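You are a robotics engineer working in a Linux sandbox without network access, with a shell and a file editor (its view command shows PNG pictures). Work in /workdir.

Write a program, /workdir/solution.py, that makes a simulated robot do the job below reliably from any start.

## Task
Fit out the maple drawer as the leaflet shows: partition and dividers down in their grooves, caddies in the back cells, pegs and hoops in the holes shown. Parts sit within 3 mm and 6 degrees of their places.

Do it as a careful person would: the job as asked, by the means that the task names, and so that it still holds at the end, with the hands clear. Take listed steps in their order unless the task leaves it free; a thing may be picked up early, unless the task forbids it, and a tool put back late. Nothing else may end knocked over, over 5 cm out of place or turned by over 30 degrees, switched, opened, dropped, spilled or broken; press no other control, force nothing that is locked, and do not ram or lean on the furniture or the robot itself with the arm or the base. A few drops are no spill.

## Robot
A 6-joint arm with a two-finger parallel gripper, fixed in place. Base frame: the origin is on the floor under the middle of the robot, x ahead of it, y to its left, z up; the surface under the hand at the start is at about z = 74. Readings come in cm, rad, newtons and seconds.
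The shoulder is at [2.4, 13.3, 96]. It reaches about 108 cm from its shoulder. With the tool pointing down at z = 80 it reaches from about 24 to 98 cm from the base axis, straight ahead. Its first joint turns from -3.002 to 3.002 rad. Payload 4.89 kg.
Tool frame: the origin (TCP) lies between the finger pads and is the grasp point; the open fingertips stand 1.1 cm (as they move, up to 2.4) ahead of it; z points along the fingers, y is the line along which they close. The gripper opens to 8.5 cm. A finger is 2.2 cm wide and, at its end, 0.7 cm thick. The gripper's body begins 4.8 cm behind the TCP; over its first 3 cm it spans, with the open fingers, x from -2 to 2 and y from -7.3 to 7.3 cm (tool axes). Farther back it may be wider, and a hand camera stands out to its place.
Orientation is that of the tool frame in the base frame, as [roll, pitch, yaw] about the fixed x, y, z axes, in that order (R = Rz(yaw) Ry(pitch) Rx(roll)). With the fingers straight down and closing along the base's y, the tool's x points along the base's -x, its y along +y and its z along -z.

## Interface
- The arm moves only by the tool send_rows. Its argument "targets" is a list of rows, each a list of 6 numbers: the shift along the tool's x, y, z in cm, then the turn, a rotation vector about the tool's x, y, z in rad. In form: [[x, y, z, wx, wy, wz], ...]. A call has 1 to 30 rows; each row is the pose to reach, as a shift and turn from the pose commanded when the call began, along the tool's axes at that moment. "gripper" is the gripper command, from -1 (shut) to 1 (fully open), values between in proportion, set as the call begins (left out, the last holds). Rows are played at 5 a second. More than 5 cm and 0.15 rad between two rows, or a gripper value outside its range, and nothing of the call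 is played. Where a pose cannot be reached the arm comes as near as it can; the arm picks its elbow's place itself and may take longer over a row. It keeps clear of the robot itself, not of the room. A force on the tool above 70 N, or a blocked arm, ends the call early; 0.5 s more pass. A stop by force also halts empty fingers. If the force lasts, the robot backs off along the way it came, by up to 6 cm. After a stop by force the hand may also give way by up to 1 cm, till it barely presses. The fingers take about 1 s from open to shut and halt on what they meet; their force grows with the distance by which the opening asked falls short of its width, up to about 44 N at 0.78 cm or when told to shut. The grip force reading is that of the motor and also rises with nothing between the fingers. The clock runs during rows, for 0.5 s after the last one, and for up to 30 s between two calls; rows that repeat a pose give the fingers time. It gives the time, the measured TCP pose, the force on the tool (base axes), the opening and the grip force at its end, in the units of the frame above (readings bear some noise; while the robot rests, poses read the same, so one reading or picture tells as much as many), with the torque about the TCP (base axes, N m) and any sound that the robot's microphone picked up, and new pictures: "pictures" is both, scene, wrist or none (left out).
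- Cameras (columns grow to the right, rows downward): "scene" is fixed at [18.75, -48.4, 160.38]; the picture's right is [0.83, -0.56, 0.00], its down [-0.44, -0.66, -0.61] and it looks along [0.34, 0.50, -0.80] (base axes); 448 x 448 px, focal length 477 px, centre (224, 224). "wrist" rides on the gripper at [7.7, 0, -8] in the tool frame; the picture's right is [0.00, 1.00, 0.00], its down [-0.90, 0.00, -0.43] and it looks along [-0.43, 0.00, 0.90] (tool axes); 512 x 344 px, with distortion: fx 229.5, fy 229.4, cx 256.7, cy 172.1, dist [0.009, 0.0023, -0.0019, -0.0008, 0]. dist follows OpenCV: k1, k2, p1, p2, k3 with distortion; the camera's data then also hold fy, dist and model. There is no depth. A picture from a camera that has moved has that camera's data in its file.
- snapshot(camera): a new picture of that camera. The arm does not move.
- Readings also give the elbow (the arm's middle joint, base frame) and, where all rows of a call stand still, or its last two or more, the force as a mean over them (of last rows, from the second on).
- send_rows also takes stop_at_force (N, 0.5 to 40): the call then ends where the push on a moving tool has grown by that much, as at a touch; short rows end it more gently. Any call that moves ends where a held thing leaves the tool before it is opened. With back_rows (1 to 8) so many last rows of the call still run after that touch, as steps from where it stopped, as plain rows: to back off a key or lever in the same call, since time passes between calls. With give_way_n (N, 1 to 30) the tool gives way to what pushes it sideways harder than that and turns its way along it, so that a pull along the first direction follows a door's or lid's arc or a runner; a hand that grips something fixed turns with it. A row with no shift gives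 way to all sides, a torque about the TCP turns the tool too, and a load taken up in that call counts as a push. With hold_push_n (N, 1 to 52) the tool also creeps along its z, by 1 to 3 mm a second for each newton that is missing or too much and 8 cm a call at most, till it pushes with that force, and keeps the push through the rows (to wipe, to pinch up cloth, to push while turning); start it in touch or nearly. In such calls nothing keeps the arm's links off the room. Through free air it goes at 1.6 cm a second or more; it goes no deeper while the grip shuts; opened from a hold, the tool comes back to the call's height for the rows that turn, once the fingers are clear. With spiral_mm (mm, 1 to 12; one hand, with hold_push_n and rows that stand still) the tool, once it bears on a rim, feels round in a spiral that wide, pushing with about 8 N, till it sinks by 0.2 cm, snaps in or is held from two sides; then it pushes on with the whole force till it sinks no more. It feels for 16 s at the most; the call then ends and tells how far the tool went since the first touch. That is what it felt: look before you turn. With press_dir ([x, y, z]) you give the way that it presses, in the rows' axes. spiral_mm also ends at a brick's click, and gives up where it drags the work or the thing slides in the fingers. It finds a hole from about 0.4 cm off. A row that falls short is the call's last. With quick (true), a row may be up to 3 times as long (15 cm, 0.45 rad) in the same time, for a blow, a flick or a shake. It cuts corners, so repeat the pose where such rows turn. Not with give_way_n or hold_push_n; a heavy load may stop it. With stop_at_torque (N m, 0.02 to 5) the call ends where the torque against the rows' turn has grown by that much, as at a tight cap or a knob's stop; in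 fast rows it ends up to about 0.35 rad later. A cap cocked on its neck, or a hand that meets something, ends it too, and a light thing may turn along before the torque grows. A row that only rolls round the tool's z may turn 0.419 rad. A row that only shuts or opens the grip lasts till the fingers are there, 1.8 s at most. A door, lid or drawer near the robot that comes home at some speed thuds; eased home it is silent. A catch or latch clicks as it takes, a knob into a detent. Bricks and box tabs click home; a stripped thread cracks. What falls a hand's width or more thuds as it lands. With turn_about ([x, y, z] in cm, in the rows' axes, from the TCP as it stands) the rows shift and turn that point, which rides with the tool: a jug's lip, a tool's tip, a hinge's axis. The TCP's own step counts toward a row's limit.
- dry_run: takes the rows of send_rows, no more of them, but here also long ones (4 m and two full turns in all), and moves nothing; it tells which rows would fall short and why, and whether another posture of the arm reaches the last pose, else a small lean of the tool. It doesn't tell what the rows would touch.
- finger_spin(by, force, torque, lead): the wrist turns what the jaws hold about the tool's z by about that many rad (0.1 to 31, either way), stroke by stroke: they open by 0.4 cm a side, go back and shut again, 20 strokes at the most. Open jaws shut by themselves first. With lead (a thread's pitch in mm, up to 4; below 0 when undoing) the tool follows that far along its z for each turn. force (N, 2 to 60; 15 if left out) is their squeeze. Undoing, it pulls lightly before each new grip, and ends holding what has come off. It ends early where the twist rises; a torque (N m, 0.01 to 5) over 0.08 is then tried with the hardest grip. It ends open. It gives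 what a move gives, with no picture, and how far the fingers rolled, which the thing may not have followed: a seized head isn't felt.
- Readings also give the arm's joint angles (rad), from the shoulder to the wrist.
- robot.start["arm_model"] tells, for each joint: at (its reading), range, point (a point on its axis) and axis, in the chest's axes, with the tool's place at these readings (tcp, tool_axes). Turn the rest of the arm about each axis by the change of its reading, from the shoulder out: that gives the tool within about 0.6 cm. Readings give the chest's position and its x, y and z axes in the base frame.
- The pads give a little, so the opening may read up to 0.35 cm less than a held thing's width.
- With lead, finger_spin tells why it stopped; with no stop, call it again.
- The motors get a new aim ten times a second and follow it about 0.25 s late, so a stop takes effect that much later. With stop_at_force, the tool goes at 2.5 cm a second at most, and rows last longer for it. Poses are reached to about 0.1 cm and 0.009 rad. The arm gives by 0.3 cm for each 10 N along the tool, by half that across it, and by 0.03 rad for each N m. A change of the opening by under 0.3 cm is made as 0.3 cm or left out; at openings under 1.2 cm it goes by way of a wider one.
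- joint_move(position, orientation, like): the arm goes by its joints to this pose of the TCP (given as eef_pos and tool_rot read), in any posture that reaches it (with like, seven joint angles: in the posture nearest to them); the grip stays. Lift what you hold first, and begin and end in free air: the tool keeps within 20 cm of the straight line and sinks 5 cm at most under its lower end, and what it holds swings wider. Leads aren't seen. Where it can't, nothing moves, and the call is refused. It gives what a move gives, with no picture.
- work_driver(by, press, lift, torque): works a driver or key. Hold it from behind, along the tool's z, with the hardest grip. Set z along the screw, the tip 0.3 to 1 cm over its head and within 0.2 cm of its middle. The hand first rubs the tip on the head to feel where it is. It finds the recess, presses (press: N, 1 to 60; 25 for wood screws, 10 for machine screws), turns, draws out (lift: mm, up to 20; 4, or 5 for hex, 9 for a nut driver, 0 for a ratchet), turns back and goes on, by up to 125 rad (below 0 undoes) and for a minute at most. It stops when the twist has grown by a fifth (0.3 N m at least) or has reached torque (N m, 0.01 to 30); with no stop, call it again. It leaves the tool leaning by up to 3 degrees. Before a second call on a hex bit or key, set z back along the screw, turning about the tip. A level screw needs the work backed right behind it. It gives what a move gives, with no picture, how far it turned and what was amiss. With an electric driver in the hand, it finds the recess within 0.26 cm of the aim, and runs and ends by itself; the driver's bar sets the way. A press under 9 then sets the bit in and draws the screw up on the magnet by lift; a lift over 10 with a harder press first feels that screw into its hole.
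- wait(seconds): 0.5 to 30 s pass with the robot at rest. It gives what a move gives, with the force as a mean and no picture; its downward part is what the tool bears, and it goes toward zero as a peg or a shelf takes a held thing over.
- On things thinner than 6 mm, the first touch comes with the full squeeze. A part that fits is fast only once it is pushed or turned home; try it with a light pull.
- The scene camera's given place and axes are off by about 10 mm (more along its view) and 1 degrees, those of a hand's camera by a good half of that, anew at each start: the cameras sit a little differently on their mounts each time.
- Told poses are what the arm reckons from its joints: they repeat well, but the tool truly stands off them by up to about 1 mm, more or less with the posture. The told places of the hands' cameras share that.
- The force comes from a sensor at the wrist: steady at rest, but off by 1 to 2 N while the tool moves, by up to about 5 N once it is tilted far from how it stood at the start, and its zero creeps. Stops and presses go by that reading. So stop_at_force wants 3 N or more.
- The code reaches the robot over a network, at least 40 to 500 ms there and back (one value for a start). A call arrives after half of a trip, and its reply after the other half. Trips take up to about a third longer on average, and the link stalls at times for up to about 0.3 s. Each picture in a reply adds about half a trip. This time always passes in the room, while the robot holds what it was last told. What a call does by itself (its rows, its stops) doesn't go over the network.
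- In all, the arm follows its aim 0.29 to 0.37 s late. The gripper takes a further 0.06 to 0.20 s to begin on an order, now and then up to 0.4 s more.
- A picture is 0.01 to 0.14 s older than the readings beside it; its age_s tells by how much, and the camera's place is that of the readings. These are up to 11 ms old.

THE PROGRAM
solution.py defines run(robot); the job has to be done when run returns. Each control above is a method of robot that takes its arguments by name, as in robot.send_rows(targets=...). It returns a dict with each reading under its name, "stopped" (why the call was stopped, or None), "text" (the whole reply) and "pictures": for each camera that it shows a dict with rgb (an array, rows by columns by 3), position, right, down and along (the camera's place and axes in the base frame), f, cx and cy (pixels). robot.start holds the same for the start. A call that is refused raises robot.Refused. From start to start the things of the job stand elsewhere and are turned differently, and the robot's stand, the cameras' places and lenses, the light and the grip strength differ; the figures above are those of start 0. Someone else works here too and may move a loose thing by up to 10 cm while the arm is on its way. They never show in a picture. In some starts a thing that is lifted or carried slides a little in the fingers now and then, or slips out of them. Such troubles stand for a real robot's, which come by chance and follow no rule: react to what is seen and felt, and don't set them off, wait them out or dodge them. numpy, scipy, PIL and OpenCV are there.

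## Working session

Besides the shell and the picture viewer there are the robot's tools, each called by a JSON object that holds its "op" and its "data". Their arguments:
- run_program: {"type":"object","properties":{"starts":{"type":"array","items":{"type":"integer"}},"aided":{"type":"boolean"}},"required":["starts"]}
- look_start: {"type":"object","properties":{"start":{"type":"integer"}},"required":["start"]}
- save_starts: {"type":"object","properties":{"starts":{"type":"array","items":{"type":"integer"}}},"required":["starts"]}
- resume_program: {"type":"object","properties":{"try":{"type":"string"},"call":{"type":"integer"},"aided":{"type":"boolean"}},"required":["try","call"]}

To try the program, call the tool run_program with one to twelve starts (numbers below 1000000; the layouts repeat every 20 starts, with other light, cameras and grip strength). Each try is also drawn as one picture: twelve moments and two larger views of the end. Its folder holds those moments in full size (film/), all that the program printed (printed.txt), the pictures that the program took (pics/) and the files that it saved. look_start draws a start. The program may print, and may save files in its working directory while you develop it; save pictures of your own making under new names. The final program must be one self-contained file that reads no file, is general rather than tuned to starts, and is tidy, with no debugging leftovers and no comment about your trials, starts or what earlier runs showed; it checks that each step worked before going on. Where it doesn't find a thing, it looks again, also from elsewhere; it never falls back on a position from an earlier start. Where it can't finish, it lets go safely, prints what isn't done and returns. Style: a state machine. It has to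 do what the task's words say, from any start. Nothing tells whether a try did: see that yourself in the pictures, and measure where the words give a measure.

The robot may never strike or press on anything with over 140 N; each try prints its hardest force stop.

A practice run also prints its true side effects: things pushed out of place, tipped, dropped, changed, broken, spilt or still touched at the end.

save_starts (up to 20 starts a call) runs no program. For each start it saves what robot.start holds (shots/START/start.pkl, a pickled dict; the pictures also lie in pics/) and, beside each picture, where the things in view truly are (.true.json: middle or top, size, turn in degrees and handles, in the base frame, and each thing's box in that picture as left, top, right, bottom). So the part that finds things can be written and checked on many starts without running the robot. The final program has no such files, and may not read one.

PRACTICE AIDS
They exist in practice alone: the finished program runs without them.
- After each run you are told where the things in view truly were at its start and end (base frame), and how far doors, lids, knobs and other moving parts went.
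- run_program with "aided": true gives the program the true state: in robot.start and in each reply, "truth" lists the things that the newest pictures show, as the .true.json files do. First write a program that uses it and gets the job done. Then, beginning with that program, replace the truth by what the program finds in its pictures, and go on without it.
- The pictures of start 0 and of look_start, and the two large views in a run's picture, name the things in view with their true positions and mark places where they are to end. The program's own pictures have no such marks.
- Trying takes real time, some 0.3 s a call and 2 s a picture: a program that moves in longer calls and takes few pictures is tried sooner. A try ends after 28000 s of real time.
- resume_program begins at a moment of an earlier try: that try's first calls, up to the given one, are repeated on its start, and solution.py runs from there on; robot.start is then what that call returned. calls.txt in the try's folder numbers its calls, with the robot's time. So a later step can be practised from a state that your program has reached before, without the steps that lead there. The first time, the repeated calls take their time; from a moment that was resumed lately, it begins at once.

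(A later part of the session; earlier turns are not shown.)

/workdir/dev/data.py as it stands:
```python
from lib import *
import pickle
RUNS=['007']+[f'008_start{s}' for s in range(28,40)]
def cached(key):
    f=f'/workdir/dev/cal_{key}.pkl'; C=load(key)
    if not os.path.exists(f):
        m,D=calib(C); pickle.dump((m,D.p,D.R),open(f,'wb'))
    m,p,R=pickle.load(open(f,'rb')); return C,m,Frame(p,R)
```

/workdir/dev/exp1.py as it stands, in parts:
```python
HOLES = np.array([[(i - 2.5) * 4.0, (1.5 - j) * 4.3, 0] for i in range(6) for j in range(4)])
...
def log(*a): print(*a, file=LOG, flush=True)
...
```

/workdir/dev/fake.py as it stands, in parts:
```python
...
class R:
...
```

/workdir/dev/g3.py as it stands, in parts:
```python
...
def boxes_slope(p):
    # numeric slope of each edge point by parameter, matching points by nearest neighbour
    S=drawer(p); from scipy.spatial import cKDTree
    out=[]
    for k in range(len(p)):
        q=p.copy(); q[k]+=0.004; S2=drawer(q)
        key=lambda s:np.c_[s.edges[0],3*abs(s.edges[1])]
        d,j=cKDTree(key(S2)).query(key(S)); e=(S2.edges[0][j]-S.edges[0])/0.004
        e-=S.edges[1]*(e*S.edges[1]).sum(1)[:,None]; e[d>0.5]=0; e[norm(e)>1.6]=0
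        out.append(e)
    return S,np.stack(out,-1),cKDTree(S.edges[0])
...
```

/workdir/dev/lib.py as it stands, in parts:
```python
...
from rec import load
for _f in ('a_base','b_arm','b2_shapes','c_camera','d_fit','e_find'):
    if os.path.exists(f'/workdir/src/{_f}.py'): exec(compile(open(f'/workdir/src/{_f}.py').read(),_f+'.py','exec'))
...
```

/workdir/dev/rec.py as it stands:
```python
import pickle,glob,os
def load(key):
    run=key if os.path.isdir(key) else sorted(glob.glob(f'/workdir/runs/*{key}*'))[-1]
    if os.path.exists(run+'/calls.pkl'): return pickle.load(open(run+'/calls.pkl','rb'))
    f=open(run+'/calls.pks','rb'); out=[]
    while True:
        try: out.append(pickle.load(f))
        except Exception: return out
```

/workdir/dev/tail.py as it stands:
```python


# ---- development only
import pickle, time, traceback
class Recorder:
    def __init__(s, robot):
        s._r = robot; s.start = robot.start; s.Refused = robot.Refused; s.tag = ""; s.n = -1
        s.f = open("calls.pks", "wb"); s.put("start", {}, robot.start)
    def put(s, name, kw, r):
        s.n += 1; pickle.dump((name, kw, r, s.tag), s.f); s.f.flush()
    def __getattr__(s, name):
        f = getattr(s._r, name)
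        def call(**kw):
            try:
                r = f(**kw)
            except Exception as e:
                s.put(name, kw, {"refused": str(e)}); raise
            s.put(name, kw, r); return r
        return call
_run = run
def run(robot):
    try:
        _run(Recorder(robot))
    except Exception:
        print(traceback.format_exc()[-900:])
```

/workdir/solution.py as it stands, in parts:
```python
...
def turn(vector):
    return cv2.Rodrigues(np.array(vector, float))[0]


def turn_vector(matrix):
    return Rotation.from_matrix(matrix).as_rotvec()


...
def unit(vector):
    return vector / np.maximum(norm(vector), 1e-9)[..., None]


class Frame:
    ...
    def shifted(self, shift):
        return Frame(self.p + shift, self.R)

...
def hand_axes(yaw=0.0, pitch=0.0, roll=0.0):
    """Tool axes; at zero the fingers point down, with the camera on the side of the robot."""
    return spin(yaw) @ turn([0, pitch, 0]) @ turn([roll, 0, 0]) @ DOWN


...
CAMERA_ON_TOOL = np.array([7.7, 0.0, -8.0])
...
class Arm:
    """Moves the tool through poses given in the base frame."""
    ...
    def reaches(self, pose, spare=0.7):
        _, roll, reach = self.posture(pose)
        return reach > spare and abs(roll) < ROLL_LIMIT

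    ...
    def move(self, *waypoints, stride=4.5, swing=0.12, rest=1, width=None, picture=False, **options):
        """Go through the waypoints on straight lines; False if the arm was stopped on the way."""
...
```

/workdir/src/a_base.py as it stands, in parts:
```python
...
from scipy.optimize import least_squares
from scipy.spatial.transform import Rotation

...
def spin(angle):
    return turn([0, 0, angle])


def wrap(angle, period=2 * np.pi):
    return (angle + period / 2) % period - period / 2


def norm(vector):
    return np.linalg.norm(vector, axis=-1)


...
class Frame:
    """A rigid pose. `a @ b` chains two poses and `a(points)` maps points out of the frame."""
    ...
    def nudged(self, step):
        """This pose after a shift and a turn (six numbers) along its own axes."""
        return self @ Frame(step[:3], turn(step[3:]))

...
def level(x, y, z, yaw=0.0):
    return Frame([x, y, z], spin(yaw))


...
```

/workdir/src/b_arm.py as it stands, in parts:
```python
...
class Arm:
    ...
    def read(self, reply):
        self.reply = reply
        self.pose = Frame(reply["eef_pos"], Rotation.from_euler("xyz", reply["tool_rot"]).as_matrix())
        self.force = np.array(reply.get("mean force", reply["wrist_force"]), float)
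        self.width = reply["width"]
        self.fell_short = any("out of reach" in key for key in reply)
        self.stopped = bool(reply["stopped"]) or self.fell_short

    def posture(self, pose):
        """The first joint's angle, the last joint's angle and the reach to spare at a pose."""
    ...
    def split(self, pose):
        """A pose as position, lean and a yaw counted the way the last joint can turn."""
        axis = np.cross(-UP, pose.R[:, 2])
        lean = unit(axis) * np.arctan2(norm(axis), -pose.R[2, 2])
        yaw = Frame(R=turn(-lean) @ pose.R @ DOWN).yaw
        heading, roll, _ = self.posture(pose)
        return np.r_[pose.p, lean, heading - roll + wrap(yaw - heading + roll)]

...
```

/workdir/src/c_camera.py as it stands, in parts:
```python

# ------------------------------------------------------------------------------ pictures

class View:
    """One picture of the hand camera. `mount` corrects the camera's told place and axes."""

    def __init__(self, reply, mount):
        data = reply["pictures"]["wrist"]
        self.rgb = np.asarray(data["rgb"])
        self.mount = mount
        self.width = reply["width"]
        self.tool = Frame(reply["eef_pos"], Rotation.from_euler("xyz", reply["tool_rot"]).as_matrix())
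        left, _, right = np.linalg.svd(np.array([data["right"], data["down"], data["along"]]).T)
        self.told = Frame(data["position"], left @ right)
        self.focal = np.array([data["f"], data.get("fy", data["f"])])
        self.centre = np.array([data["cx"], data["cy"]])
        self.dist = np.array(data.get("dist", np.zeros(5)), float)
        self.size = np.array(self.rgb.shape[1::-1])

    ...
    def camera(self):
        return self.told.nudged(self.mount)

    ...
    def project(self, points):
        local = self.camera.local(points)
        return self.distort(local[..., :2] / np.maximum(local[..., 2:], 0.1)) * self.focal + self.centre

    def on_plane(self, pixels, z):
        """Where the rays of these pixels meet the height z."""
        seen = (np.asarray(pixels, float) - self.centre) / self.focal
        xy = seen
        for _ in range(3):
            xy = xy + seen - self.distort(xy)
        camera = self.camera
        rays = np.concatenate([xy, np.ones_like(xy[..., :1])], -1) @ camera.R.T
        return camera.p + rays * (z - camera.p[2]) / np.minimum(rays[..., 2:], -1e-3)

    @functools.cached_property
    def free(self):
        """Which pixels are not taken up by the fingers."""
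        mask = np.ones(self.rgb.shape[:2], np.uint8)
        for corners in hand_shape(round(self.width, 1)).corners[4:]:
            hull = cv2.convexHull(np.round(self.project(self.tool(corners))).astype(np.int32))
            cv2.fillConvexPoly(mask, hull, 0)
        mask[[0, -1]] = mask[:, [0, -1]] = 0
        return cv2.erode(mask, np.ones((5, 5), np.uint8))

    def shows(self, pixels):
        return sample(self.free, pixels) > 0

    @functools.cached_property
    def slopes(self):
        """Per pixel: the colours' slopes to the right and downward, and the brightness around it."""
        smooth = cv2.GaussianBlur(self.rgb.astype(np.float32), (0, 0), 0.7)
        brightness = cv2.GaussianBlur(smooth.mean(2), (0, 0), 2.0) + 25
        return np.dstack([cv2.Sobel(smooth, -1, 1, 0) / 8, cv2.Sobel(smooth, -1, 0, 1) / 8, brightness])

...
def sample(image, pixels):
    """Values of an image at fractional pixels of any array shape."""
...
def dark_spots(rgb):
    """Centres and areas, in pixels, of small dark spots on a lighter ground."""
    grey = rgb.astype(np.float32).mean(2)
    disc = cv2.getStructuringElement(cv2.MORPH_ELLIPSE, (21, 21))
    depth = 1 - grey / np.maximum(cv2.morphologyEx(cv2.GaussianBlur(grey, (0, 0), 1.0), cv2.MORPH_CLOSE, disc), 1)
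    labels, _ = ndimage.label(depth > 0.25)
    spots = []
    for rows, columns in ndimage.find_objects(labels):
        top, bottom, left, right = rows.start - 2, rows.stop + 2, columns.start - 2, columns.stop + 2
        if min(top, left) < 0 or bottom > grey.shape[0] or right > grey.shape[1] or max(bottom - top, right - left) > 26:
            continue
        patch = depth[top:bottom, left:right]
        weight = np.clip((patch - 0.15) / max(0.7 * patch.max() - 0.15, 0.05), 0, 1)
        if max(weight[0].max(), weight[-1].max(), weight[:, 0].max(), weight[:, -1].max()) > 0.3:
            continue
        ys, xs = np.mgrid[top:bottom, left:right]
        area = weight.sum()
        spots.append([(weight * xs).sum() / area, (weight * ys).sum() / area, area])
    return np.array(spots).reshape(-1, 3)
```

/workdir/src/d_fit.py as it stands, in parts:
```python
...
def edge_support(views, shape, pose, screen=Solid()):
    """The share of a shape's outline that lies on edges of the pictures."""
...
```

```bash
cd /workdir; python - <<'E'
s=open('src/c_camera.py').read()
s=s.replace('''class View:
    """One picture of the hand camera. `mount` corrects the camera's told place and axes."""

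    def __init__(self, reply, mount):
''','''class Lens:
    """What is learnt about the hand camera: how it sits off its told pose, and how it sees maple."""

    def __init__(self):
        self.mount, self.maple = np.zeros(6), np.zeros(3, np.float32)


class View:
    """One picture of the hand camera."""

    def __init__(self, reply, lens):
''').replace("        self.mount = mount\n","        self.lens = lens\n").replace("self.told.nudged(self.mount)","self.told.nudged(self.lens.mount)")
s=s.replace('''    @functools.cached_property
    def grain(self):''','''    @functools.cached_property
    def spots(self):
        return dark_spots(self.rgb)

    @functools.cached_property
    def colours(self):
        """Per pixel, as logarithms: red over green, blue over green, and brightness."""
        red, green, blue = cv2.split(np.log(cv2.GaussianBlur(self.rgb.astype(np.float32), (0, 0), 1.0) + 6))
        return np.dstack([red - green, blue - green, (red + green + blue) / 3])

    @functools.cached_property
    def grain(self):''')
s=s.replace('''    """Centres and areas, in pixels, of small dark spots on a lighter ground."""''','''    """The centres of small dark spots on a lighter ground."""''')
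s=s.replace('''        area = weight.sum()
        spots.append([(weight * xs).sum() / area, (weight * ys).sum() / area, area])
    return np.array(spots).reshape(-1, 3)''','''        spots.append([np.average(xs, weights=weight), np.average(ys, weights=weight)])
    return np.array(spots).reshape(-1, 2)''')
open('src/c_camera.py','w').write(s)
open('src/e_drawer.py','w').write('''

# ------------------------------------------------------------------------------ finding the drawer

TABLE_Z = 74.0
PEGBOARD_RISE = 2.22


def matched_holes(view, drawer, gate):
    """The holes that have a dark spot within the gate, and the pixels of those spots."""
    if not len(view.spots):
        return HOLES[:0], view.spots
    gaps, nearest = cKDTree(view.on_plane(view.spots, drawer.p[2])).query(drawer(HOLES))
    return HOLES[gaps < gate], view.spots[nearest[gaps < gate]]


def fit_holes(views, drawer, gates, calibrate=False):
    """Fit the drawer to its holes, and with `calibrate` also its height and the camera's mount."""
    lens, height = views[0].lens, drawer.p[2]
    for gate in gates:
        matches = [matched_holes(view, drawer, gate) for view in views]

        def misfit(x):
            if calibrate:
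                lens.mount = x[4:].copy()
            errors = [(view.project(level(*x[:4])(holes)) - pixels).ravel()
                      for view, (holes, pixels) in zip(views, matches)]
            return np.concatenate(errors + [[(x[2] - height) * (10 if calibrate else 1e3)], 0.2 * x[4:]])

        start = np.r_[drawer.p, drawer.yaw, lens.mount if calibrate else []]
        best = least_squares(misfit, start, loss="soft_l1", f_scale=0.3).x
        drawer, error = level(*best[:4]), np.median(np.abs(misfit(best)))
    return drawer, [len(holes) for holes, _ in matches], error


def find_drawer(view, height):
    """Search a picture for the hole grid; the drawer's rim tells which way round it lies."""
    spots = view.on_plane(view.spots, height)
    tree, guesses = cKDTree(spots), []
    for first, second in tree.query_pairs(4.2):
        step = spots[second] - spots[first]
        if norm(step) > 3.8:
            yaw = np.arctan2(step[1], step[0])
            grid = HOLES @ spin(yaw).T
            origins = spots[first] - grid
            counts = (tree.query(origins[:, None] + grid)[0] < 0.7).sum(1)
            guesses += [(count, *origin, yaw) for count, origin in zip(counts, origins) if count >= 6]
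    tried = []
    for _, *guess in sorted(guesses, reverse=True):
        if len(tried) < 24 and all(norm(drawer.p - guess[:3]) > 1.5 for drawer in tried):
            drawer = fit_holes([view], level(*guess), (0.8, 0.4))[0]
            tried += [drawer, drawer @ level(0, 0, 0, np.pi)]
    support = [edge_support([view], DRAWER, drawer) for drawer in tried]
    return tried[np.argmax(support)] if max(support, default=0) > 0.35 else None


def maple_colour(views, drawer):
    between = drawer(HOLES[HOLES[:, 0] < 9] + [2, 0, 0])
    seen = [sample(view.colours, view.project(between))[view.shows(view.project(between))] for view in views]
    return np.median(np.concatenate(seen), 0)
''')
s=open('src/a_base.py').read()
s=s.replace("from scipy.spatial.transform","from scipy.spatial import cKDTree\nfrom scipy.spatial.transform")
open('src/a_base.py','w').write(s)
s=open('dev/lib.py').read()
s=s.replace("for _f in ('a_base','b_arm','b2_shapes','c_camera','d_fit','e_find'):","for _f in ('a_base','b_arm','b2_shapes','c_camera','d_fit','e_drawer','f_search','g_world','h_plan','i_job'):")
open('dev/lib.py','w').write(s)
s=open('dev/data.py').read()
s=s.replace("m,p,R=pickle.load(open(f,'rb')); return C,m,Frame(p,R)","""m,p,R=pickle.load(open(f,'rb')); L=Lens(); L.mount=m; D=Frame(p,R)
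    L.maple=maple_colour([View(C[i][2],L) for i in (2,3,4,5,6)],D); return C,L,D""")
open('dev/data.py','w').write(s)
E
cat > dev/t1.py <<'E'
from data import *
import time
for r in RUNS:
    C,L,D=cached(r); out=[]
    for tag in ('survey','drawer','end'):
        for i in [i for i,c in enumerate(C) if c[3]==tag and c[2].get('pictures')][:3]:
            v=View(C[i][2],Lens() if tag=='survey' else L); t=time.time(); d=find_drawer(v,76.22)
            b=[t for t in C[i][2]['truth'] if 'drawer' in t['name']][0]; T=level(*b["centre"][:2],76.2,np.radians(b["yaw"]+90))@level(1.9,-10.05,0)
            out.append(f"{tag[0]} "+('None' if d is None else f"{norm(d.p-T.p):.2f}/{wrap(d.yaw-T.yaw):.2f} s{edge_support([v],DRAWER,d):.2f}/{edge_support([v],DRAWER,d@level(0,0,0,np.pi)):.2f} {time.time()-t:.1f}s"))
    print(r[-3:],' | '.join(out))
E
python dev/t1.py
```

```text
007 s 0.14/0.01 s0.83/0.23 0.1s | d 0.05/0.00 s0.93/0.18 0.1s | d 0.05/0.00 s0.90/0.20 0.1s | d 0.05/0.00 s0.88/0.21 0.1s
t28 s 0.55/0.01 s0.51/0.22 0.1s | d 0.07/0.00 s0.76/0.44 0.1s | d 0.06/0.00 s0.73/0.42 0.1s | d 0.05/-0.00 s0.72/0.43 0.1s | e 0.05/0.00 s0.75/0.23 0.1s
t29 s 0.46/-0.01 s0.72/0.35 0.1s | d 0.07/-0.01 s0.75/0.24 0.1s | d 0.06/-0.01 s0.78/0.24 0.1s | d 0.07/-0.01 s0.73/0.24 0.1s | e 0.09/-0.01 s0.79/0.26 0.1s
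t30 s 0.88/-0.00 s0.79/0.31 0.1s | d 0.15/0.00 s0.72/0.33 0.1s | d 0.12/0.00 s0.61/0.35 0.1s | d 0.12/0.00 s0.56/0.33 0.1s | e 0.13/0.00 s0.69/0.32 0.1s
t31 s 0.97/-0.01 s0.84/0.30 0.1s | d 0.15/-0.01 s0.74/0.35 0.1s | d 0.14/-0.01 s0.70/0.34 0.1s | d 0.16/-0.01 s0.70/0.36 0.1s | e 0.12/-0.01 s0.76/0.29 0.1s
t32 s 1.12/0.00 s0.83/0.20 0.1s | d 0.10/0.01 s0.64/0.28 0.1s | d 0.05/-0.00 s0.66/0.28 0.1s | d 0.05/-0.00 s0.61/0.31 0.1s | e 0.06/-0.00 s0.70/0.35 0.1s
t33 s 0.82/-0.01 s0.82/0.33 0.1s | d 0.12/-0.00 s0.57/0.30 0.1s | d 0.13/0.01 s0.57/0.25 0.1s | d 0.13/0.01 s0.58/0.24 0.1s | e 0.15/0.01 s0.69/0.28 0.1s
t34 s 0.93/-0.01 s0.58/0.23 0.1s | d 0.06/-0.01 s0.72/0.33 0.1s | d 0.08/-0.01 s0.69/0.32 0.1s | d 0.07/-0.01 s0.70/0.29 0.1s | e 0.07/-0.01 s0.73/0.30 0.1s
t35 s 0.39/-0.01 s0.84/0.20 0.1s | d 0.07/-0.00 s0.80/0.24 0.1s | d 0.05/-0.00 s0.77/0.22 0.1s | d 0.08/-0.00 s0.78/0.24 0.1s | e 0.08/-0.00 s0.82/0.28 0.1s
t36 s None | d 0.13/-0.00 s0.69/0.33 0.1s | d 0.12/-0.00 s0.68/0.35 0.1s | d 0.14/-0.00 s0.64/0.29 0.1s | e 0.16/-0.00 s0.79/0.28 0.1s
t37 s 0.19/0.00 s0.75/0.39 0.1s | d 0.05/-0.00 s0.74/0.31 0.1s | d 0.07/-0.00 s0.65/0.35 0.1s | d 0.07/0.00 s0.56/0.30 0.1s | e 0.06/0.00 s0.72/0.27 0.1s
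t38 s 0.06/-0.01 s0.80/0.31 0.1s | d 0.04/-0.00 s0.76/0.38 0.1s | d 0.11/-0.01 s0.67/0.34 0.1s | d 0.08/-0.01 s0.68/0.33 0.1s | e 0.07/0.01 s0.78/0.31 0.1s
t39 s 0.67/-0.00 s0.84/0.33 0.1s | d 0.07/0.01 s0.65/0.30 0.1s | d 0.07/0.01 s0.63/0.30 0.1s | d 0.06/0.01 s0.55/0.25 0.1s | e 0.09/0.01 s0.71/0.36 0.1s
```

```bash
cd /workdir; cat > dev/exp2.py <<'E'

SIGHT = np.array([-0.30, 0.0, 0.954])
def viewpoint(arm, eye, target, yaw):
    for back in np.arange(0, 30, 2.0):
        place = eye - back * unit(np.subtract(eye, arm.shoulder) * [1, 1, 0])
        axes = hand_axes(yaw); a, b = axes @ SIGHT, unit(target - place)
        axes = turn(unit(np.cross(a, b)) * np.arccos(np.clip(a @ b, -1, 1))) @ axes
        pose = Frame(place - axes @ CAMERA_ON_TOOL, axes)
        if arm.reaches(pose, 1.5): return pose
SURVEY = [((48, 15, 124), (60, 15), 0), ((36, -24, 114), (42, -22), -0.3), ((55, -6, 112), (58, -8), -1.5), ((58, -32, 112), (61, -38), -1.5),
          ((66, -28, 112), (83, -28), -0.3), ((68, 6, 114), (88, 2), 0), ((70, 30, 112), (68, 42), 1.4), ((46, 54, 112), (60, 44), 0.3)]
LOG = open("log.txt", "w")
def log(*a): print(*a, file=LOG, flush=True)
def run(robot):
    a = Arm(robot); L = Lens(); V = []; robot.tag = "survey"
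    for eye, t, yaw in SURVEY:
        a.move(viewpoint(a, np.array(eye, float), np.r_[t, 76], yaw), rest=2, picture=True); V.append(View(a.reply, L))
    F = [(edge_support([v], DRAWER, d), k, d) for k, v in enumerate(V) for d in [find_drawer(v, 76.22)] if d]
    D = max(F)[2]; log([(round(s, 2), k) for s, k, d in F]); robot.tag = "calib"
    for off, yaw in [((0, -8, 25), 1.4), ((-12, 0, 23), 0), ((0, -3, 25), -1.4)]:
        a.move(viewpoint(a, D.p + off, D.p, yaw), rest=2, picture=True); V.append(View(a.reply, L))
    D, n, e = fit_holes(V, D, (1.6, 1.0, 0.4), True); log(D.p, D.yaw, n, e, L.mount)
    robot.tag = "test"
    for p, yaw in [((0, 9.65, 13), 0), ((0, 22.9, 13), 0), ((4.4, 19.7, 13), 1.57), ((-10, 6.45, 12), 0.8), ((6, 0, 12), -1.57)]:
        a.move(Frame(D(p), hand_axes(yaw)), rest=2, picture=True, width=2.0)
    robot.tag = "steps"
    if robot.start["pictures"]["wrist"]["rgb"].sum() % 3 == 0:
        P = Frame(D([0, 16, 12]), hand_axes(0)); a.move(P, rest=2)
        for d in [(0.03, 0, 0)] * 8 + [(-0.03, 0, 0)] * 8 + [(0, 0.03, 0)] * 8 + [(0, -0.03, 0)] * 8 + [(0, 0, -0.2)] * 5 + [(0, 0, 0)] * 2:
            a.move(a.aim.shifted(np.array(d)), rest=1)
            log(np.round(a.aim.p - P.p, 2), np.round(a.pose.p - a.aim.p, 2), np.round(1e3 * turn_vector(a.pose.R @ P.R.T), 0))
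E
cat > dev/build.sh <<'E'
#!/bin/bash
# usage: build.sh out files...
cd /workdir; out=$1; shift; cat "$@" > $out; python -m pyflakes $out 2>/dev/null; python -c "compile(open('$out').read(),'s','exec')"
E
chmod +x dev/build.sh; dev/build.sh solution.py src/{a_base,b_arm,b2_shapes,c_camera,d_fit,e_drawer}.py dev/exp2.py dev/tail.py; cat dev/fake.py; df -h /workdir | tail -1; du -sh runs
```

```text
# kinematic stub: checks that a program runs through without exceptions
import sys,numpy as np; sys.path.insert(0,'/workdir'); sys.path.insert(0,'/workdir/dev')
from rec import load
import solution as S
from scipy.spatial.transform import Rotation
C=load('007')
class R:
    Refused=Exception
    def __init__(s): s.start=C[0][2]; s.aim=S.Arm(s).aim; s.n=0; s.t=0
    def send_rows(s,targets,**kw):
        assert len(targets)<=30
        T=np.array([[0]*6]+targets); d=np.diff(T,axis=0); assert S.norm(d[:,:3]).max()<=5 and S.norm(d[:,3:]).max()<=0.15,(d,)
        s.aim=s.aim.nudged(T[-1]); s.n+=1; s.t+=len(targets)*.2+.7
        r=dict(C[s.n if s.n<8 else 9][2]); r['truth']=C[1][2]['truth']; r['eef_pos']=s.aim.p; r['tool_rot']=Rotation.from_matrix(s.aim.R).as_euler('xyz'); r['width']=1.0
        return r
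S.X.held=lambda *a:True
r=R(); S.run(r); print(r.n,r.t)
/dev/vda        252G  2.9G   79G   4% /
1.4G	runs
```

```bash
cd /workdir; cat > dev/t2.py <<'E'
from lib import *
exec(open('dev/exp2.py').read().split('LOG =')[0])
C=load('007')
class R: start=C[0][2]
a=Arm(R)
for eye,t,yaw in SURVEY:
    p=viewpoint(a,np.array(eye,float),np.r_[t,76],yaw); print(p.p,a.split(p)[3:],a.posture(p))
E
python dev/t2.py
```

```text
[ 55.22  15.   115.56] [ 0.    0.06 -0.   -0.  ] (np.float64(0.03125406072529502), np.float64(0.03120023347575656), np.float64(21.16008975566099))
[ 42.24 -24.9  104.86] [ 0.14  0.14 -0.   -0.27] (np.float64(-0.8986185683712489), np.float64(-0.6253863905670516), np.float64(30.487447063838736))
[ 56.22 -11.47 102.42] [ 0.25 -0.06  0.   -1.48] (np.float64(-0.6033660151057482), np.float64(0.861161772059307), np.float64(30.64355658516572))
[ 59.18 -38.49 103.07] [ 0.14 -0.06  0.   -1.48] (np.float64(-0.8815902594026107), np.float64(0.5925831754222597), np.float64(17.860660721214693))
[ 74.54 -29.37 105.04] [ 0.08 -0.15  0.   -0.26] (np.float64(-0.6364867324068288), np.float64(-0.3691871698691241), np.float64(12.66156454057041))
[ 76.99   5.12 107.54] [-0.09 -0.18  0.   -0.03] (np.float64(-0.0918795384952649), np.float64(-0.07073880894349234), np.float64(16.439827221309557))
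[ 70.28  37.78 104.08] [ 0.02  0.1  -0.    1.43] (np.float64(0.33373720486034264), np.float64(-1.1000444031418155), np.float64(8.46630866732697))
[ 54.03  52.9  104.41] [-0.33 -0.06  0.    0.19] (np.float64(0.739984731773019), np.float64(0.5719544195422357), np.float64(8.207508136809679))
```

{"op": "run_program", "data": {"starts": [40,41,42,43,44,45,46,47,48,49], "aided": true}}

```text
start 40: the program ran to its end; ended at 66 s after 17 calls; force stops 0; side effects: none; picture: runs/009_start40/film.png
truly, at the start (base frame, cm): maple drawer box middle [51.6, 15.0, 78.3], turned -90.0 degrees; grooved partition middle [52.5, 41.1, 77.8], turned 0.0 degrees; long divider middle [52.5, 45.3, 77.6], turned 0.0 degrees; cross divider middle [52.5, 53.7, 77.6], turned 0.0 degrees; long divider middle [52.5, 49.5, 77.6], turned 0.0 degrees; cross divider middle [52.5, 57.9, 77.6], turned 0.0 degrees; plate peg middle [32.7, 2.1, 77.7], turned -155.0 degrees; plate peg middle [74.6, -26.0, 77.7], turned 91.0 degrees; plate peg middle [69.8, -18.7, 77.7], turned -12.0 degrees; plate peg middle [57.9, -33.3, 75.0], turned -1.0 degrees; lid hoop middle [56.0, -19.0, 79.1], turned -90.0 degrees; lid hoop middle [61.0, -19.0, 79.1], turned -90.0 degrees; lid hoop middle [66.0, -19.0, 79.1], turned -90.0 degrees; lift-out caddy middle [37.9, -11.5, 77.7], turned -95.0 degrees; lift-out caddy middle [41.4, -18.9, 77.7], turned -89.0 degrees; lift-out caddy middle [42.2, -30.1, 77.7], turned -111.0 degrees
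truly, at the end (base frame, cm): maple drawer box middle [51.6, 15.0, 78.3], turned -90.0 degrees; grooved partition middle [52.5, 41.1, 77.8], turned 0.0 degrees; long divider middle [52.5, 45.3, 77.6], turned 0.0 degrees; cross divider middle [52.5, 53.7, 77.6], turned 0.0 degrees; long divider middle [52.5, 49.5, 77.6], turned 0.0 degrees; cross divider middle [52.5, 57.9, 77.6], turned 0.0 degrees; plate peg middle [32.7, 2.1, 77.7], turned -155.0 degrees; plate peg middle [74.6, -26.0, 77.7], turned 91.0 degrees; plate peg middle [69.8, -18.7, 77.7], turned -12.0 degrees; plate peg middle [57.9, -33.3, 75.0], turned -1.0 degrees; lid hoop middle [56.0, -19.0, 79.1], turned -90.0 degrees; lid hoop middle [61.0, -19.0, 79.1], turned -90.0 degrees; lid hoop middle [66.0, -19.0, 79.1], turned -90.0 degrees; lift-out caddy middle [37.9, -11.5, 77.7], turned -95.0 degrees; lift-out caddy middle [41.4, -18.9, 77.7], turned -89.0 degrees; lift-out caddy middle [42.2, -30.1, 77.7], turned -111.0 degrees

start 41: the program ran to its end; ended at 132 s after 57 calls; force stops 0; side effects: none; picture: runs/009_start41/film.png
truly, at the start (base frame, cm): maple drawer box middle [51.6, 15.0, 78.3], turned -90.0 degrees; grooved partition middle [52.5, 41.1, 77.8], turned 0.0 degrees; long divider middle [52.5, 45.3, 77.6], turned 0.0 degrees; cross divider middle [52.5, 53.7, 77.6], turned 0.0 degrees; long divider middle [52.5, 49.5, 77.6], turned 0.0 degrees; cross divider middle [52.5, 57.9, 77.6], turned 0.0 degrees; plate peg middle [73.1, -14.5, 77.7], turned -115.0 degrees; plate peg middle [74.1, 2.4, 77.7], turned 128.0 degrees; plate peg middle [74.2, -5.2, 77.7], turned 55.0 degrees; plate peg middle [72.8, -10.2, 77.7], turned -120.0 degrees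; lid hoop middle [56.0, -19.0, 79.1], turned -90.0 degrees; lid hoop middle [61.0, -19.0, 79.1], turned -90.0 degrees; lid hoop middle [66.0, -19.0, 79.1], turned -90.0 degrees; lift-out caddy middle [56.3, -36.3, 77.7], turned -122.0 degrees; lift-out caddy middle [40.9, -16.7, 77.7], turned -99.0 degrees; lift-out caddy middle [37.7, -28.9, 77.7], turned 9.0 degrees
truly, at the end (base frame, cm): maple drawer box middle [51.6, 15.0, 78.3], turned -90.0 degrees; grooved partition middle [52.5, 41.1, 77.8], turned 0.0 degrees; long divider middle [52.5, 45.3, 77.6], turned 0.0 degrees; cross divider middle [52.5, 53.7, 77.6], turned 0.0 degrees; long divider middle [52.5, 49.5, 77.6], turned 0.0 degrees; cross divider middle [52.5, 57.9, 77.6], turned 0.0 degrees; plate peg middle [74.1, 2.4, 77.7], turned 128.0 degrees; plate peg middle [74.2, -5.2, 77.7], turned 55.0 degrees; lid hoop middle [56.0, -19.0, 79.1], turned -90.0 degrees; lid hoop middle [61.0, -19.0, 79.1], turned -90.0 degrees; lid hoop middle [66.0, -19.0, 79.1], turned -90.0 degrees; lift-out caddy middle [56.3, -36.3, 77.7], turned -122.0 degrees; lift-out caddy middle [40.9, -16.7, 77.7], turned -99.0 degrees; lift-out caddy middle [37.7, -28.9, 77.7], turned 9.0 degrees; leaflet middle [87.6, 7.8, 87.3], turned -89.0 degrees

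start 42: the program ran to its end; ended at 58 s after 17 calls; force stops 0; side effects: none; picture: runs/009_start42/film.png
truly, at the start (base frame, cm): maple drawer box middle [60.3, 9.6, 78.3], turned -90.0 degrees; grooved partition middle [62.5, 36.1, 77.8], turned 0.0 degrees; long divider middle [62.5, 40.3, 77.6], turned 0.0 degrees; cross divider middle [62.5, 48.7, 77.6], turned 0.0 degrees; long divider middle [62.5, 44.5, 77.6], turned 0.0 degrees; cross divider middle [62.5, 52.9, 77.6], turned 0.0 degrees; plate peg middle [42.7, -15.8, 77.7], turned 75.0 degrees; plate peg middle [46.9, -29.3, 77.7], turned -120.0 degrees; plate peg middle [76.2, -39.3, 77.7], turned -167.0 degrees; plate peg middle [87.6, -21.6, 77.7], turned -166.0 degrees; lid hoop middle [66.0, -24.0, 79.1], turned -90.0 degrees; lid hoop middle [71.0, -24.0, 79.1], turned -90.0 degrees; lid hoop middle [76.0, -24.0, 79.1], turned -90.0 degrees; lift-out caddy middle [51.1, -18.1, 77.7], turned 68.0 degrees; lift-out caddy middle [65.8, -42.2, 77.7], turned -3.0 degrees; lift-out caddy middle [51.1, -40.8, 77.7], turned -3.0 degrees
truly, at the end (base frame, cm): maple drawer box middle [60.3, 9.6, 78.3], turned -90.0 degrees; grooved partition middle [62.5, 36.1, 77.8], turned 0.0 degrees; long divider middle [62.5, 40.3, 77.6], turned 0.0 degrees; cross divider middle [62.5, 48.7, 77.6], turned 0.0 degrees; long divider middle [62.5, 44.5, 77.6], turned 0.0 degrees; cross divider middle [62.5, 52.9, 77.6], turned 0.0 degrees; plate peg middle [42.7, -15.8, 77.7], turned 75.0 degrees; plate peg middle [46.9, -29.3, 77.7], turned -120.0 degrees; lid hoop middle [66.0, -24.0, 79.1], turned -90.0 degrees; lid hoop middle [71.0, -24.0, 79.1], turned -90.0 degrees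; lid hoop middle [76.0, -24.0, 79.1], turned -90.0 degrees; lift-out caddy middle [51.1, -18.1, 77.7], turned 68.0 degrees; lift-out caddy middle [65.8, -42.2, 77.7], turned -3.0 degrees; lift-out caddy middle [51.1, -40.8, 77.7], turned -3.0 degrees; leaflet middle [92.4, 13.2, 87.3], turned -84.0 degrees

start 43: the program ran to its end; ended at 57 s after 17 calls; force stops 0; side effects: none; picture: runs/009_start43/film.png
truly, at the start (base frame, cm): maple drawer box middle [54.6, 9.3, 78.3], turned -90.0 degrees; grooved partition middle [57.5, 36.1, 77.8], turned 0.0 degrees; long divider middle [57.5, 40.3, 77.6], turned 0.0 degrees; cross divider middle [57.5, 48.7, 77.6], turned 0.0 degrees; long divider middle [57.5, 44.5, 77.6], turned 0.0 degrees; cross divider middle [57.5, 52.9, 77.6], turned 0.0 degrees; plate peg middle [78.1, -9.4, 77.7], turned 46.0 degrees; plate peg middle [50.9, -36.0, 77.7], turned 10.0 degrees; plate peg middle [40.2, -35.5, 77.7], turned 47.0 degrees; plate peg middle [74.4, -4.7, 77.7], turned -41.0 degrees; lid hoop middle [61.0, -24.0, 79.1], turned -90.0 degrees; lid hoop middle [66.0, -24.0, 79.1], turned -90.0 degrees; lid hoop middle [71.0, -24.0, 79.1], turned -90.0 degrees; lift-out caddy middle [47.5, -17.3, 77.7], turned -82.0 degrees; lift-out caddy middle [44.9, -26.8, 77.7], turned -168.0 degrees; lift-out caddy middle [68.6, -39.6, 77.7], turned -142.0 degrees
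truly, at the end (base frame, cm): maple drawer box middle [54.6, 9.3, 78.3], turned -90.0 degrees; grooved partition middle [57.5, 36.1, 77.8], turned 0.0 degrees; long divider middle [57.5, 40.3, 77.6], turned 0.0 degrees; cross divider middle [57.5, 48.7, 77.6], turned 0.0 degrees; long divider middle [57.5, 44.5, 77.6], turned 0.0 degrees; cross divider middle [57.5, 52.9, 77.6], turned 0.0 degrees; plate peg middle [78.1, -9.4, 77.7], turned 46.0 degrees; plate peg middle [50.9, -36.0, 77.7], turned 10.0 degrees; plate peg middle [40.2, -35.5, 77.7], turned 47.0 degrees; plate peg middle [74.4, -4.7, 77.7], turned -41.0 degrees; lid hoop middle [61.0, -24.0, 79.1], turned -90.0 degrees; lid hoop middle [66.0, -24.0, 79.1], turned -90.0 degrees; lid hoop middle [71.0, -24.0, 79.1], turned -90.0 degrees; lift-out caddy middle [47.5, -17.3, 77.7], turned -82.0 degrees; lift-out caddy middle [44.9, -26.8, 77.7], turned -168.0 degrees; lift-out caddy middle [68.6, -39.6, 77.7], turned -142.0 degrees

start 44: the program ran to its end; ended at 66 s after 17 calls; force stops 0; side effects: none; picture: runs/009_start44/film.png
truly, at the start (base frame, cm): maple drawer box middle [71.6, 5.0, 78.3], turned -90.0 degrees; grooved partition middle [72.5, 31.1, 77.8], turned 0.0 degrees; long divider middle [72.5, 35.3, 77.6], turned 0.0 degrees; cross divider middle [72.5, 43.7, 77.6], turned 0.0 degrees; long divider middle [72.5, 39.5, 77.6], turned 0.0 degrees; cross divider middle [72.5, 47.9, 77.6], turned 0.0 degrees; plate peg middle [99.4, -26.5, 77.7], turned 162.0 degrees; plate peg middle [63.9, -46.9, 77.7], turned 26.0 degrees; plate peg middle [56.8, -32.6, 77.7], turned -89.0 degrees; plate peg middle [67.2, -19.5, 77.7], turned 139.0 degrees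; lid hoop middle [76.0, -29.0, 79.1], turned -90.0 degrees; lid hoop middle [81.0, -29.0, 79.1], turned -90.0 degrees; lid hoop middle [86.0, -29.0, 79.1], turned -90.0 degrees; lift-out caddy middle [58.5, -24.2, 77.7], turned 103.0 degrees; lift-out caddy middle [82.9, -47.2, 77.7], turned -110.0 degrees; lift-out caddy middle [60.9, -39.6, 77.7], turned 52.0 degrees
truly, at the end (base frame, cm): maple drawer box middle [71.6, 5.0, 78.3], turned -90.0 degrees; grooved partition middle [72.5, 31.1, 77.8], turned 0.0 degrees; long divider middle [72.5, 35.3, 77.6], turned 0.0 degrees; cross divider middle [72.5, 43.7, 77.6], turned 0.0 degrees; long divider middle [72.5, 39.5, 77.6], turned 0.0 degrees; cross divider middle [72.5, 47.9, 77.6], turned 0.0 degrees; plate peg middle [99.4, -26.5, 77.7], turned 162.0 degrees; plate peg middle [63.9, -46.9, 77.7], turned 26.0 degrees; plate peg middle [56.8, -32.6, 77.7], turned -89.0 degrees; plate peg middle [67.2, -19.5, 77.7], turned 139.0 degrees; lid hoop middle [76.0, -29.0, 79.1], turned -90.0 degrees; lid hoop middle [81.0, -29.0, 79.1], turned -90.0 degrees; lid hoop middle [86.0, -29.0, 79.1], turned -90.0 degrees; lift-out caddy middle [58.5, -24.2, 77.7], turned 103.0 degrees; lift-out caddy middle [60.9, -39.6, 77.7], turned 52.0 degrees; leaflet middle [103.9, 9.7, 87.3], turned -95.0 degrees

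start 45: the program ran to its end; ended at 68 s after 17 calls; force stops 0; side effects: none; picture: runs/009_start45/film.png
truly, at the start (base frame, cm): maple drawer box middle [65.6, 20.3, 78.3], turned -92.0 degrees; grooved partition middle [67.5, 46.1, 77.8], turned 0.0 degrees; long divider middle [67.5, 50.3, 77.6], turned 0.0 degrees; cross divider middle [67.5, 58.7, 77.6], turned 0.0 degrees; long divider middle [67.5, 54.5, 77.6], turned 0.0 degrees; cross divider middle [67.5, 62.9, 77.6], turned 0.0 degrees; plate peg middle [49.2, -13.6, 77.7], turned 124.0 degrees; plate peg middle [86.4, -16.0, 77.7], turned 6.0 degrees; plate peg middle [71.2, -28.6, 77.7], turned 96.0 degrees; plate peg middle [72.5, -35.3, 77.7], turned -17.0 degrees; lid hoop middle [71.0, -14.0, 79.1], turned -90.0 degrees; lid hoop middle [76.0, -14.0, 79.1], turned -90.0 degrees; lid hoop middle [81.0, -14.0, 79.1], turned -90.0 degrees; lift-out caddy middle [53.0, -6.4, 77.7], turned -96.0 degrees; lift-out caddy middle [57.0, -18.3, 77.7], turned -101.0 degrees; lift-out caddy middle [53.3, -35.1, 77.7], turned 23.0 degrees
truly, at the end (base frame, cm): maple drawer box middle [65.6, 20.3, 78.3], turned -92.0 degrees; grooved partition middle [67.5, 46.1, 77.8], turned 0.0 degrees; long divider middle [67.5, 50.3, 77.6], turned 0.0 degrees; cross divider middle [67.5, 58.7, 77.6], turned 0.0 degrees; long divider middle [67.5, 54.5, 77.6], turned 0.0 degrees; cross divider middle [67.5, 62.9, 77.6], turned 0.0 degrees; plate peg middle [49.2, -13.6, 77.7], turned 124.0 degrees; plate peg middle [86.4, -16.0, 77.7], turned 6.0 degrees; plate peg middle [71.2, -28.6, 77.7], turned 96.0 degrees; plate peg middle [72.5, -35.3, 77.7], turned -17.0 degrees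; lid hoop middle [71.0, -14.0, 79.1], turned -90.0 degrees; lid hoop middle [76.0, -14.0, 79.1], turned -90.0 degrees; lift-out caddy middle [53.0, -6.4, 77.7], turned -96.0 degrees; lift-out caddy middle [57.0, -18.3, 77.7], turned -101.0 degrees; lift-out caddy middle [53.3, -35.1, 77.7], turned 23.0 degrees; leaflet middle [101.7, 9.0, 87.3], turned -99.0 degrees

start 46: the program ran to its end; ended at 59 s after 17 calls; force stops 0; side effects: none; picture: runs/009_start46/film.png
truly, at the start (base frame, cm): maple drawer box middle [59.4, 9.5, 78.3], turned -90.0 degrees; grooved partition middle [57.5, 36.1, 77.8], turned 0.0 degrees; long divider middle [57.5, 40.3, 77.6], turned 0.0 degrees; cross divider middle [57.5, 48.7, 77.6], turned 0.0 degrees; long divider middle [57.5, 44.5, 77.6], turned 0.0 degrees; cross divider middle [57.5, 52.9, 77.6], turned 0.0 degrees; plate peg middle [78.8, -14.7, 77.7], turned -10.0 degrees; plate peg middle [38.1, -23.6, 77.7], turned -32.0 degrees; plate peg middle [39.8, -38.7, 77.7], turned -52.0 degrees; plate peg middle [83.1, -16.1, 77.7], turned 91.0 degrees; lid hoop middle [61.0, -24.0, 79.1], turned -90.0 degrees; lid hoop middle [66.0, -24.0, 79.1], turned -90.0 degrees; lid hoop middle [71.0, -24.0, 79.1], turned -90.0 degrees; lift-out caddy middle [45.0, -17.2, 77.7], turned -79.0 degrees; lift-out caddy middle [46.7, -26.7, 77.7], turned -74.0 degrees; lift-out caddy middle [47.1, -38.6, 77.7], turned 158.0 degrees
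truly, at the end (base frame, cm): maple drawer box middle [59.4, 9.5, 78.3], turned -90.0 degrees; grooved partition middle [57.5, 36.1, 77.8], turned 0.0 degrees; long divider middle [57.5, 40.3, 77.6], turned 0.0 degrees; cross divider middle [57.5, 48.7, 77.6], turned 0.0 degrees; long divider middle [57.5, 44.5, 77.6], turned 0.0 degrees; cross divider middle [57.5, 52.9, 77.6], turned 0.0 degrees; plate peg middle [78.8, -14.7, 77.7], turned -10.0 degrees; plate peg middle [38.1, -23.6, 77.7], turned -32.0 degrees; plate peg middle [39.8, -38.7, 77.7], turned -52.0 degrees; plate peg middle [83.1, -16.1, 77.7], turned 91.0 degrees; lid hoop middle [61.0, -24.0, 79.1], turned -90.0 degrees; lid hoop middle [66.0, -24.0, 79.1], turned -90.0 degrees; lid hoop middle [71.0, -24.0, 79.1], turned -90.0 degrees; lift-out caddy middle [45.0, -17.2, 77.7], turned -79.0 degrees; lift-out caddy middle [46.7, -26.7, 77.7], turned -74.0 degrees; lift-out caddy middle [47.1, -38.6, 77.7], turned 158.0 degrees

start 47: the program ran to its end; ended at 59 s after 17 calls; force stops 0; side effects: none; picture: runs/009_start47/film.png
truly, at the start (base frame, cm): maple drawer box middle [61.6, 10.0, 78.3], turned -90.0 degrees; grooved partition middle [62.5, 36.1, 77.8], turned 0.0 degrees; long divider middle [62.5, 40.3, 77.6], turned 0.0 degrees; cross divider middle [62.5, 48.7, 77.6], turned 0.0 degrees; long divider middle [62.5, 44.5, 77.6], turned 0.0 degrees; cross divider middle [62.5, 52.9, 77.6], turned 0.0 degrees; plate peg middle [71.6, -35.2, 77.7], turned -167.0 degrees; plate peg middle [88.3, -21.4, 77.7], turned -12.0 degrees; plate peg middle [82.2, -5.9, 77.7], turned -56.0 degrees; plate peg middle [81.6, -10.8, 77.7], turned 127.0 degrees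; lid hoop middle [66.0, -24.0, 79.1], turned -90.0 degrees; lid hoop middle [71.0, -24.0, 79.1], turned -90.0 degrees; lid hoop middle [76.0, -24.0, 79.1], turned -90.0 degrees; lift-out caddy middle [49.6, -18.3, 77.7], turned -34.0 degrees; lift-out caddy middle [65.1, -43.2, 77.7], turned -88.0 degrees; lift-out caddy middle [47.4, -34.5, 77.7], turned 80.0 degrees
truly, at the end (base frame, cm): maple drawer box middle [61.6, 10.0, 78.3], turned -90.0 degrees; grooved partition middle [62.5, 36.1, 77.8], turned 0.0 degrees; long divider middle [62.5, 40.3, 77.6], turned 0.0 degrees; cross divider middle [62.5, 48.7, 77.6], turned 0.0 degrees; long divider middle [62.5, 44.5, 77.6], turned 0.0 degrees; cross divider middle [62.5, 52.9, 77.6], turned 0.0 degrees; plate peg middle [71.6, -35.2, 77.7], turned -167.0 degrees; plate peg middle [82.2, -5.9, 77.7], turned -56.0 degrees; plate peg middle [81.6, -10.8, 77.7], turned 127.0 degrees; lid hoop middle [66.0, -24.0, 79.1], turned -90.0 degrees; lid hoop middle [71.0, -24.0, 79.1], turned -90.0 degrees; lid hoop middle [76.0, -24.0, 79.1], turned -90.0 degrees; lift-out caddy middle [49.6, -18.3, 77.7], turned -34.0 degrees; lift-out caddy middle [65.1, -43.2, 77.7], turned -88.0 degrees; lift-out caddy middle [47.4, -34.5, 77.7], turned 80.0 degrees; leaflet middle [93.7, 20.7, 87.3], turned -81.0 degrees

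start 48: the program ran to its end; ended at 59 s after 17 calls; force stops 0; side effects: none; picture: runs/009_start48/film.png
truly, at the start (base frame, cm): maple drawer box middle [72.3, 5.0, 78.3], turned 90.0 degrees; grooved partition middle [72.5, 31.1, 77.8], turned 0.0 degrees; long divider middle [72.5, 35.3, 77.6], turned 0.0 degrees; cross divider middle [72.5, 43.7, 77.6], turned 0.0 degrees; long divider middle [72.5, 39.5, 77.6], turned 0.0 degrees; cross divider middle [72.5, 47.9, 77.6], turned 0.0 degrees; plate peg middle [79.2, -43.1, 77.7], turned -72.0 degrees; plate peg middle [92.2, -41.9, 77.7], turned -155.0 degrees; plate peg middle [97.2, -13.5, 77.7], turned -136.0 degrees; plate peg middle [67.8, -45.1, 77.7], turned 171.0 degrees; lid hoop middle [76.0, -29.0, 79.1], turned -90.0 degrees; lid hoop middle [81.0, -29.0, 79.1], turned -90.0 degrees; lid hoop middle [86.0, -29.0, 79.1], turned -90.0 degrees; lift-out caddy middle [59.2, -20.9, 77.7], turned -91.0 degrees; lift-out caddy middle [61.4, -30.3, 77.7], turned 89.0 degrees; lift-out caddy middle [60.8, -38.2, 77.7], turned -92.0 degrees
truly, at the end (base frame, cm): maple drawer box middle [72.3, 5.0, 78.3], turned 90.0 degrees; grooved partition middle [72.5, 31.1, 77.8], turned 0.0 degrees; long divider middle [72.5, 35.3, 77.6], turned 0.0 degrees; cross divider middle [72.5, 43.7, 77.6], turned 0.0 degrees; long divider middle [72.5, 39.5, 77.6], turned 0.0 degrees; cross divider middle [72.5, 47.9, 77.6], turned 0.0 degrees; plate peg middle [79.2, -43.1, 77.7], turned -72.0 degrees; plate peg middle [92.2, -41.9, 77.7], turned -155.0 degrees; plate peg middle [97.2, -13.5, 77.7], turned -136.0 degrees; plate peg middle [67.8, -45.1, 77.7], turned 171.0 degrees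; lid hoop middle [76.0, -29.0, 79.1], turned -90.0 degrees; lid hoop middle [81.0, -29.0, 79.1], turned -90.0 degrees; lid hoop middle [86.0, -29.0, 79.1], turned -90.0 degrees; lift-out caddy middle [61.4, -30.3, 77.7], turned 89.0 degrees; lift-out caddy middle [60.8, -38.2, 77.7], turned -92.0 degrees; leaflet middle [107.2, 14.2, 87.3], turned -101.0 degrees

start 49: the program ran to its end; ended at 59 s after 17 calls; force stops 0; side effects: none; picture: runs/009_start49/film.png
truly, at the start (base frame, cm): maple drawer box middle [60.6, 9.6, 78.3], turned -90.0 degrees; grooved partition middle [62.5, 36.1, 77.8], turned 0.0 degrees; long divider middle [62.5, 40.3, 77.6], turned 0.0 degrees; cross divider middle [62.5, 48.7, 77.6], turned 0.0 degrees; long divider middle [62.5, 44.5, 77.6], turned 0.0 degrees; cross divider middle [62.5, 52.9, 77.6], turned 0.0 degrees; plate peg middle [83.7, -7.1, 77.7], turned 104.0 degrees; plate peg middle [63.5, -41.3, 77.7], turned -73.0 degrees; plate peg middle [58.2, -39.3, 77.7], turned -67.0 degrees; plate peg middle [74.0, -38.4, 75.0], turned -179.0 degrees; lid hoop middle [66.0, -24.0, 79.1], turned -90.0 degrees; lid hoop middle [71.0, -24.0, 79.1], turned -90.0 degrees; lid hoop middle [76.0, -24.0, 79.1], turned -90.0 degrees; lift-out caddy middle [50.2, -16.5, 77.7], turned -90.0 degrees; lift-out caddy middle [47.9, -29.5, 77.7], turned -61.0 degrees; lift-out caddy middle [49.0, -39.0, 77.7], turned -72.0 degrees
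truly, at the end (base frame, cm): maple drawer box middle [60.6, 9.6, 78.3], turned -90.0 degrees; grooved partition middle [62.5, 36.1, 77.8], turned 0.0 degrees; long divider middle [62.5, 40.3, 77.6], turned 0.0 degrees; cross divider middle [62.5, 48.7, 77.6], turned 0.0 degrees; long divider middle [62.5, 44.5, 77.6], turned 0.0 degrees; cross divider middle [62.5, 52.9, 77.6], turned 0.0 degrees; plate peg middle [83.7, -7.1, 77.7], turned 104.0 degrees; plate peg middle [63.5, -41.3, 77.7], turned -73.0 degrees; plate peg middle [58.2, -39.3, 77.7], turned -67.0 degrees; plate peg middle [74.0, -38.4, 75.0], turned -179.0 degrees; lid hoop middle [66.0, -24.0, 79.1], turned -90.0 degrees; lid hoop middle [71.0, -24.0, 79.1], turned -90.0 degrees; lid hoop middle [76.0, -24.0, 79.1], turned -90.0 degrees; lift-out caddy middle [50.2, -16.5, 77.7], turned -90.0 degrees; lift-out caddy middle [47.9, -29.5, 77.7], turned -61.0 degrees; lift-out caddy middle [49.0, -39.0, 77.7], turned -72.0 degrees
```

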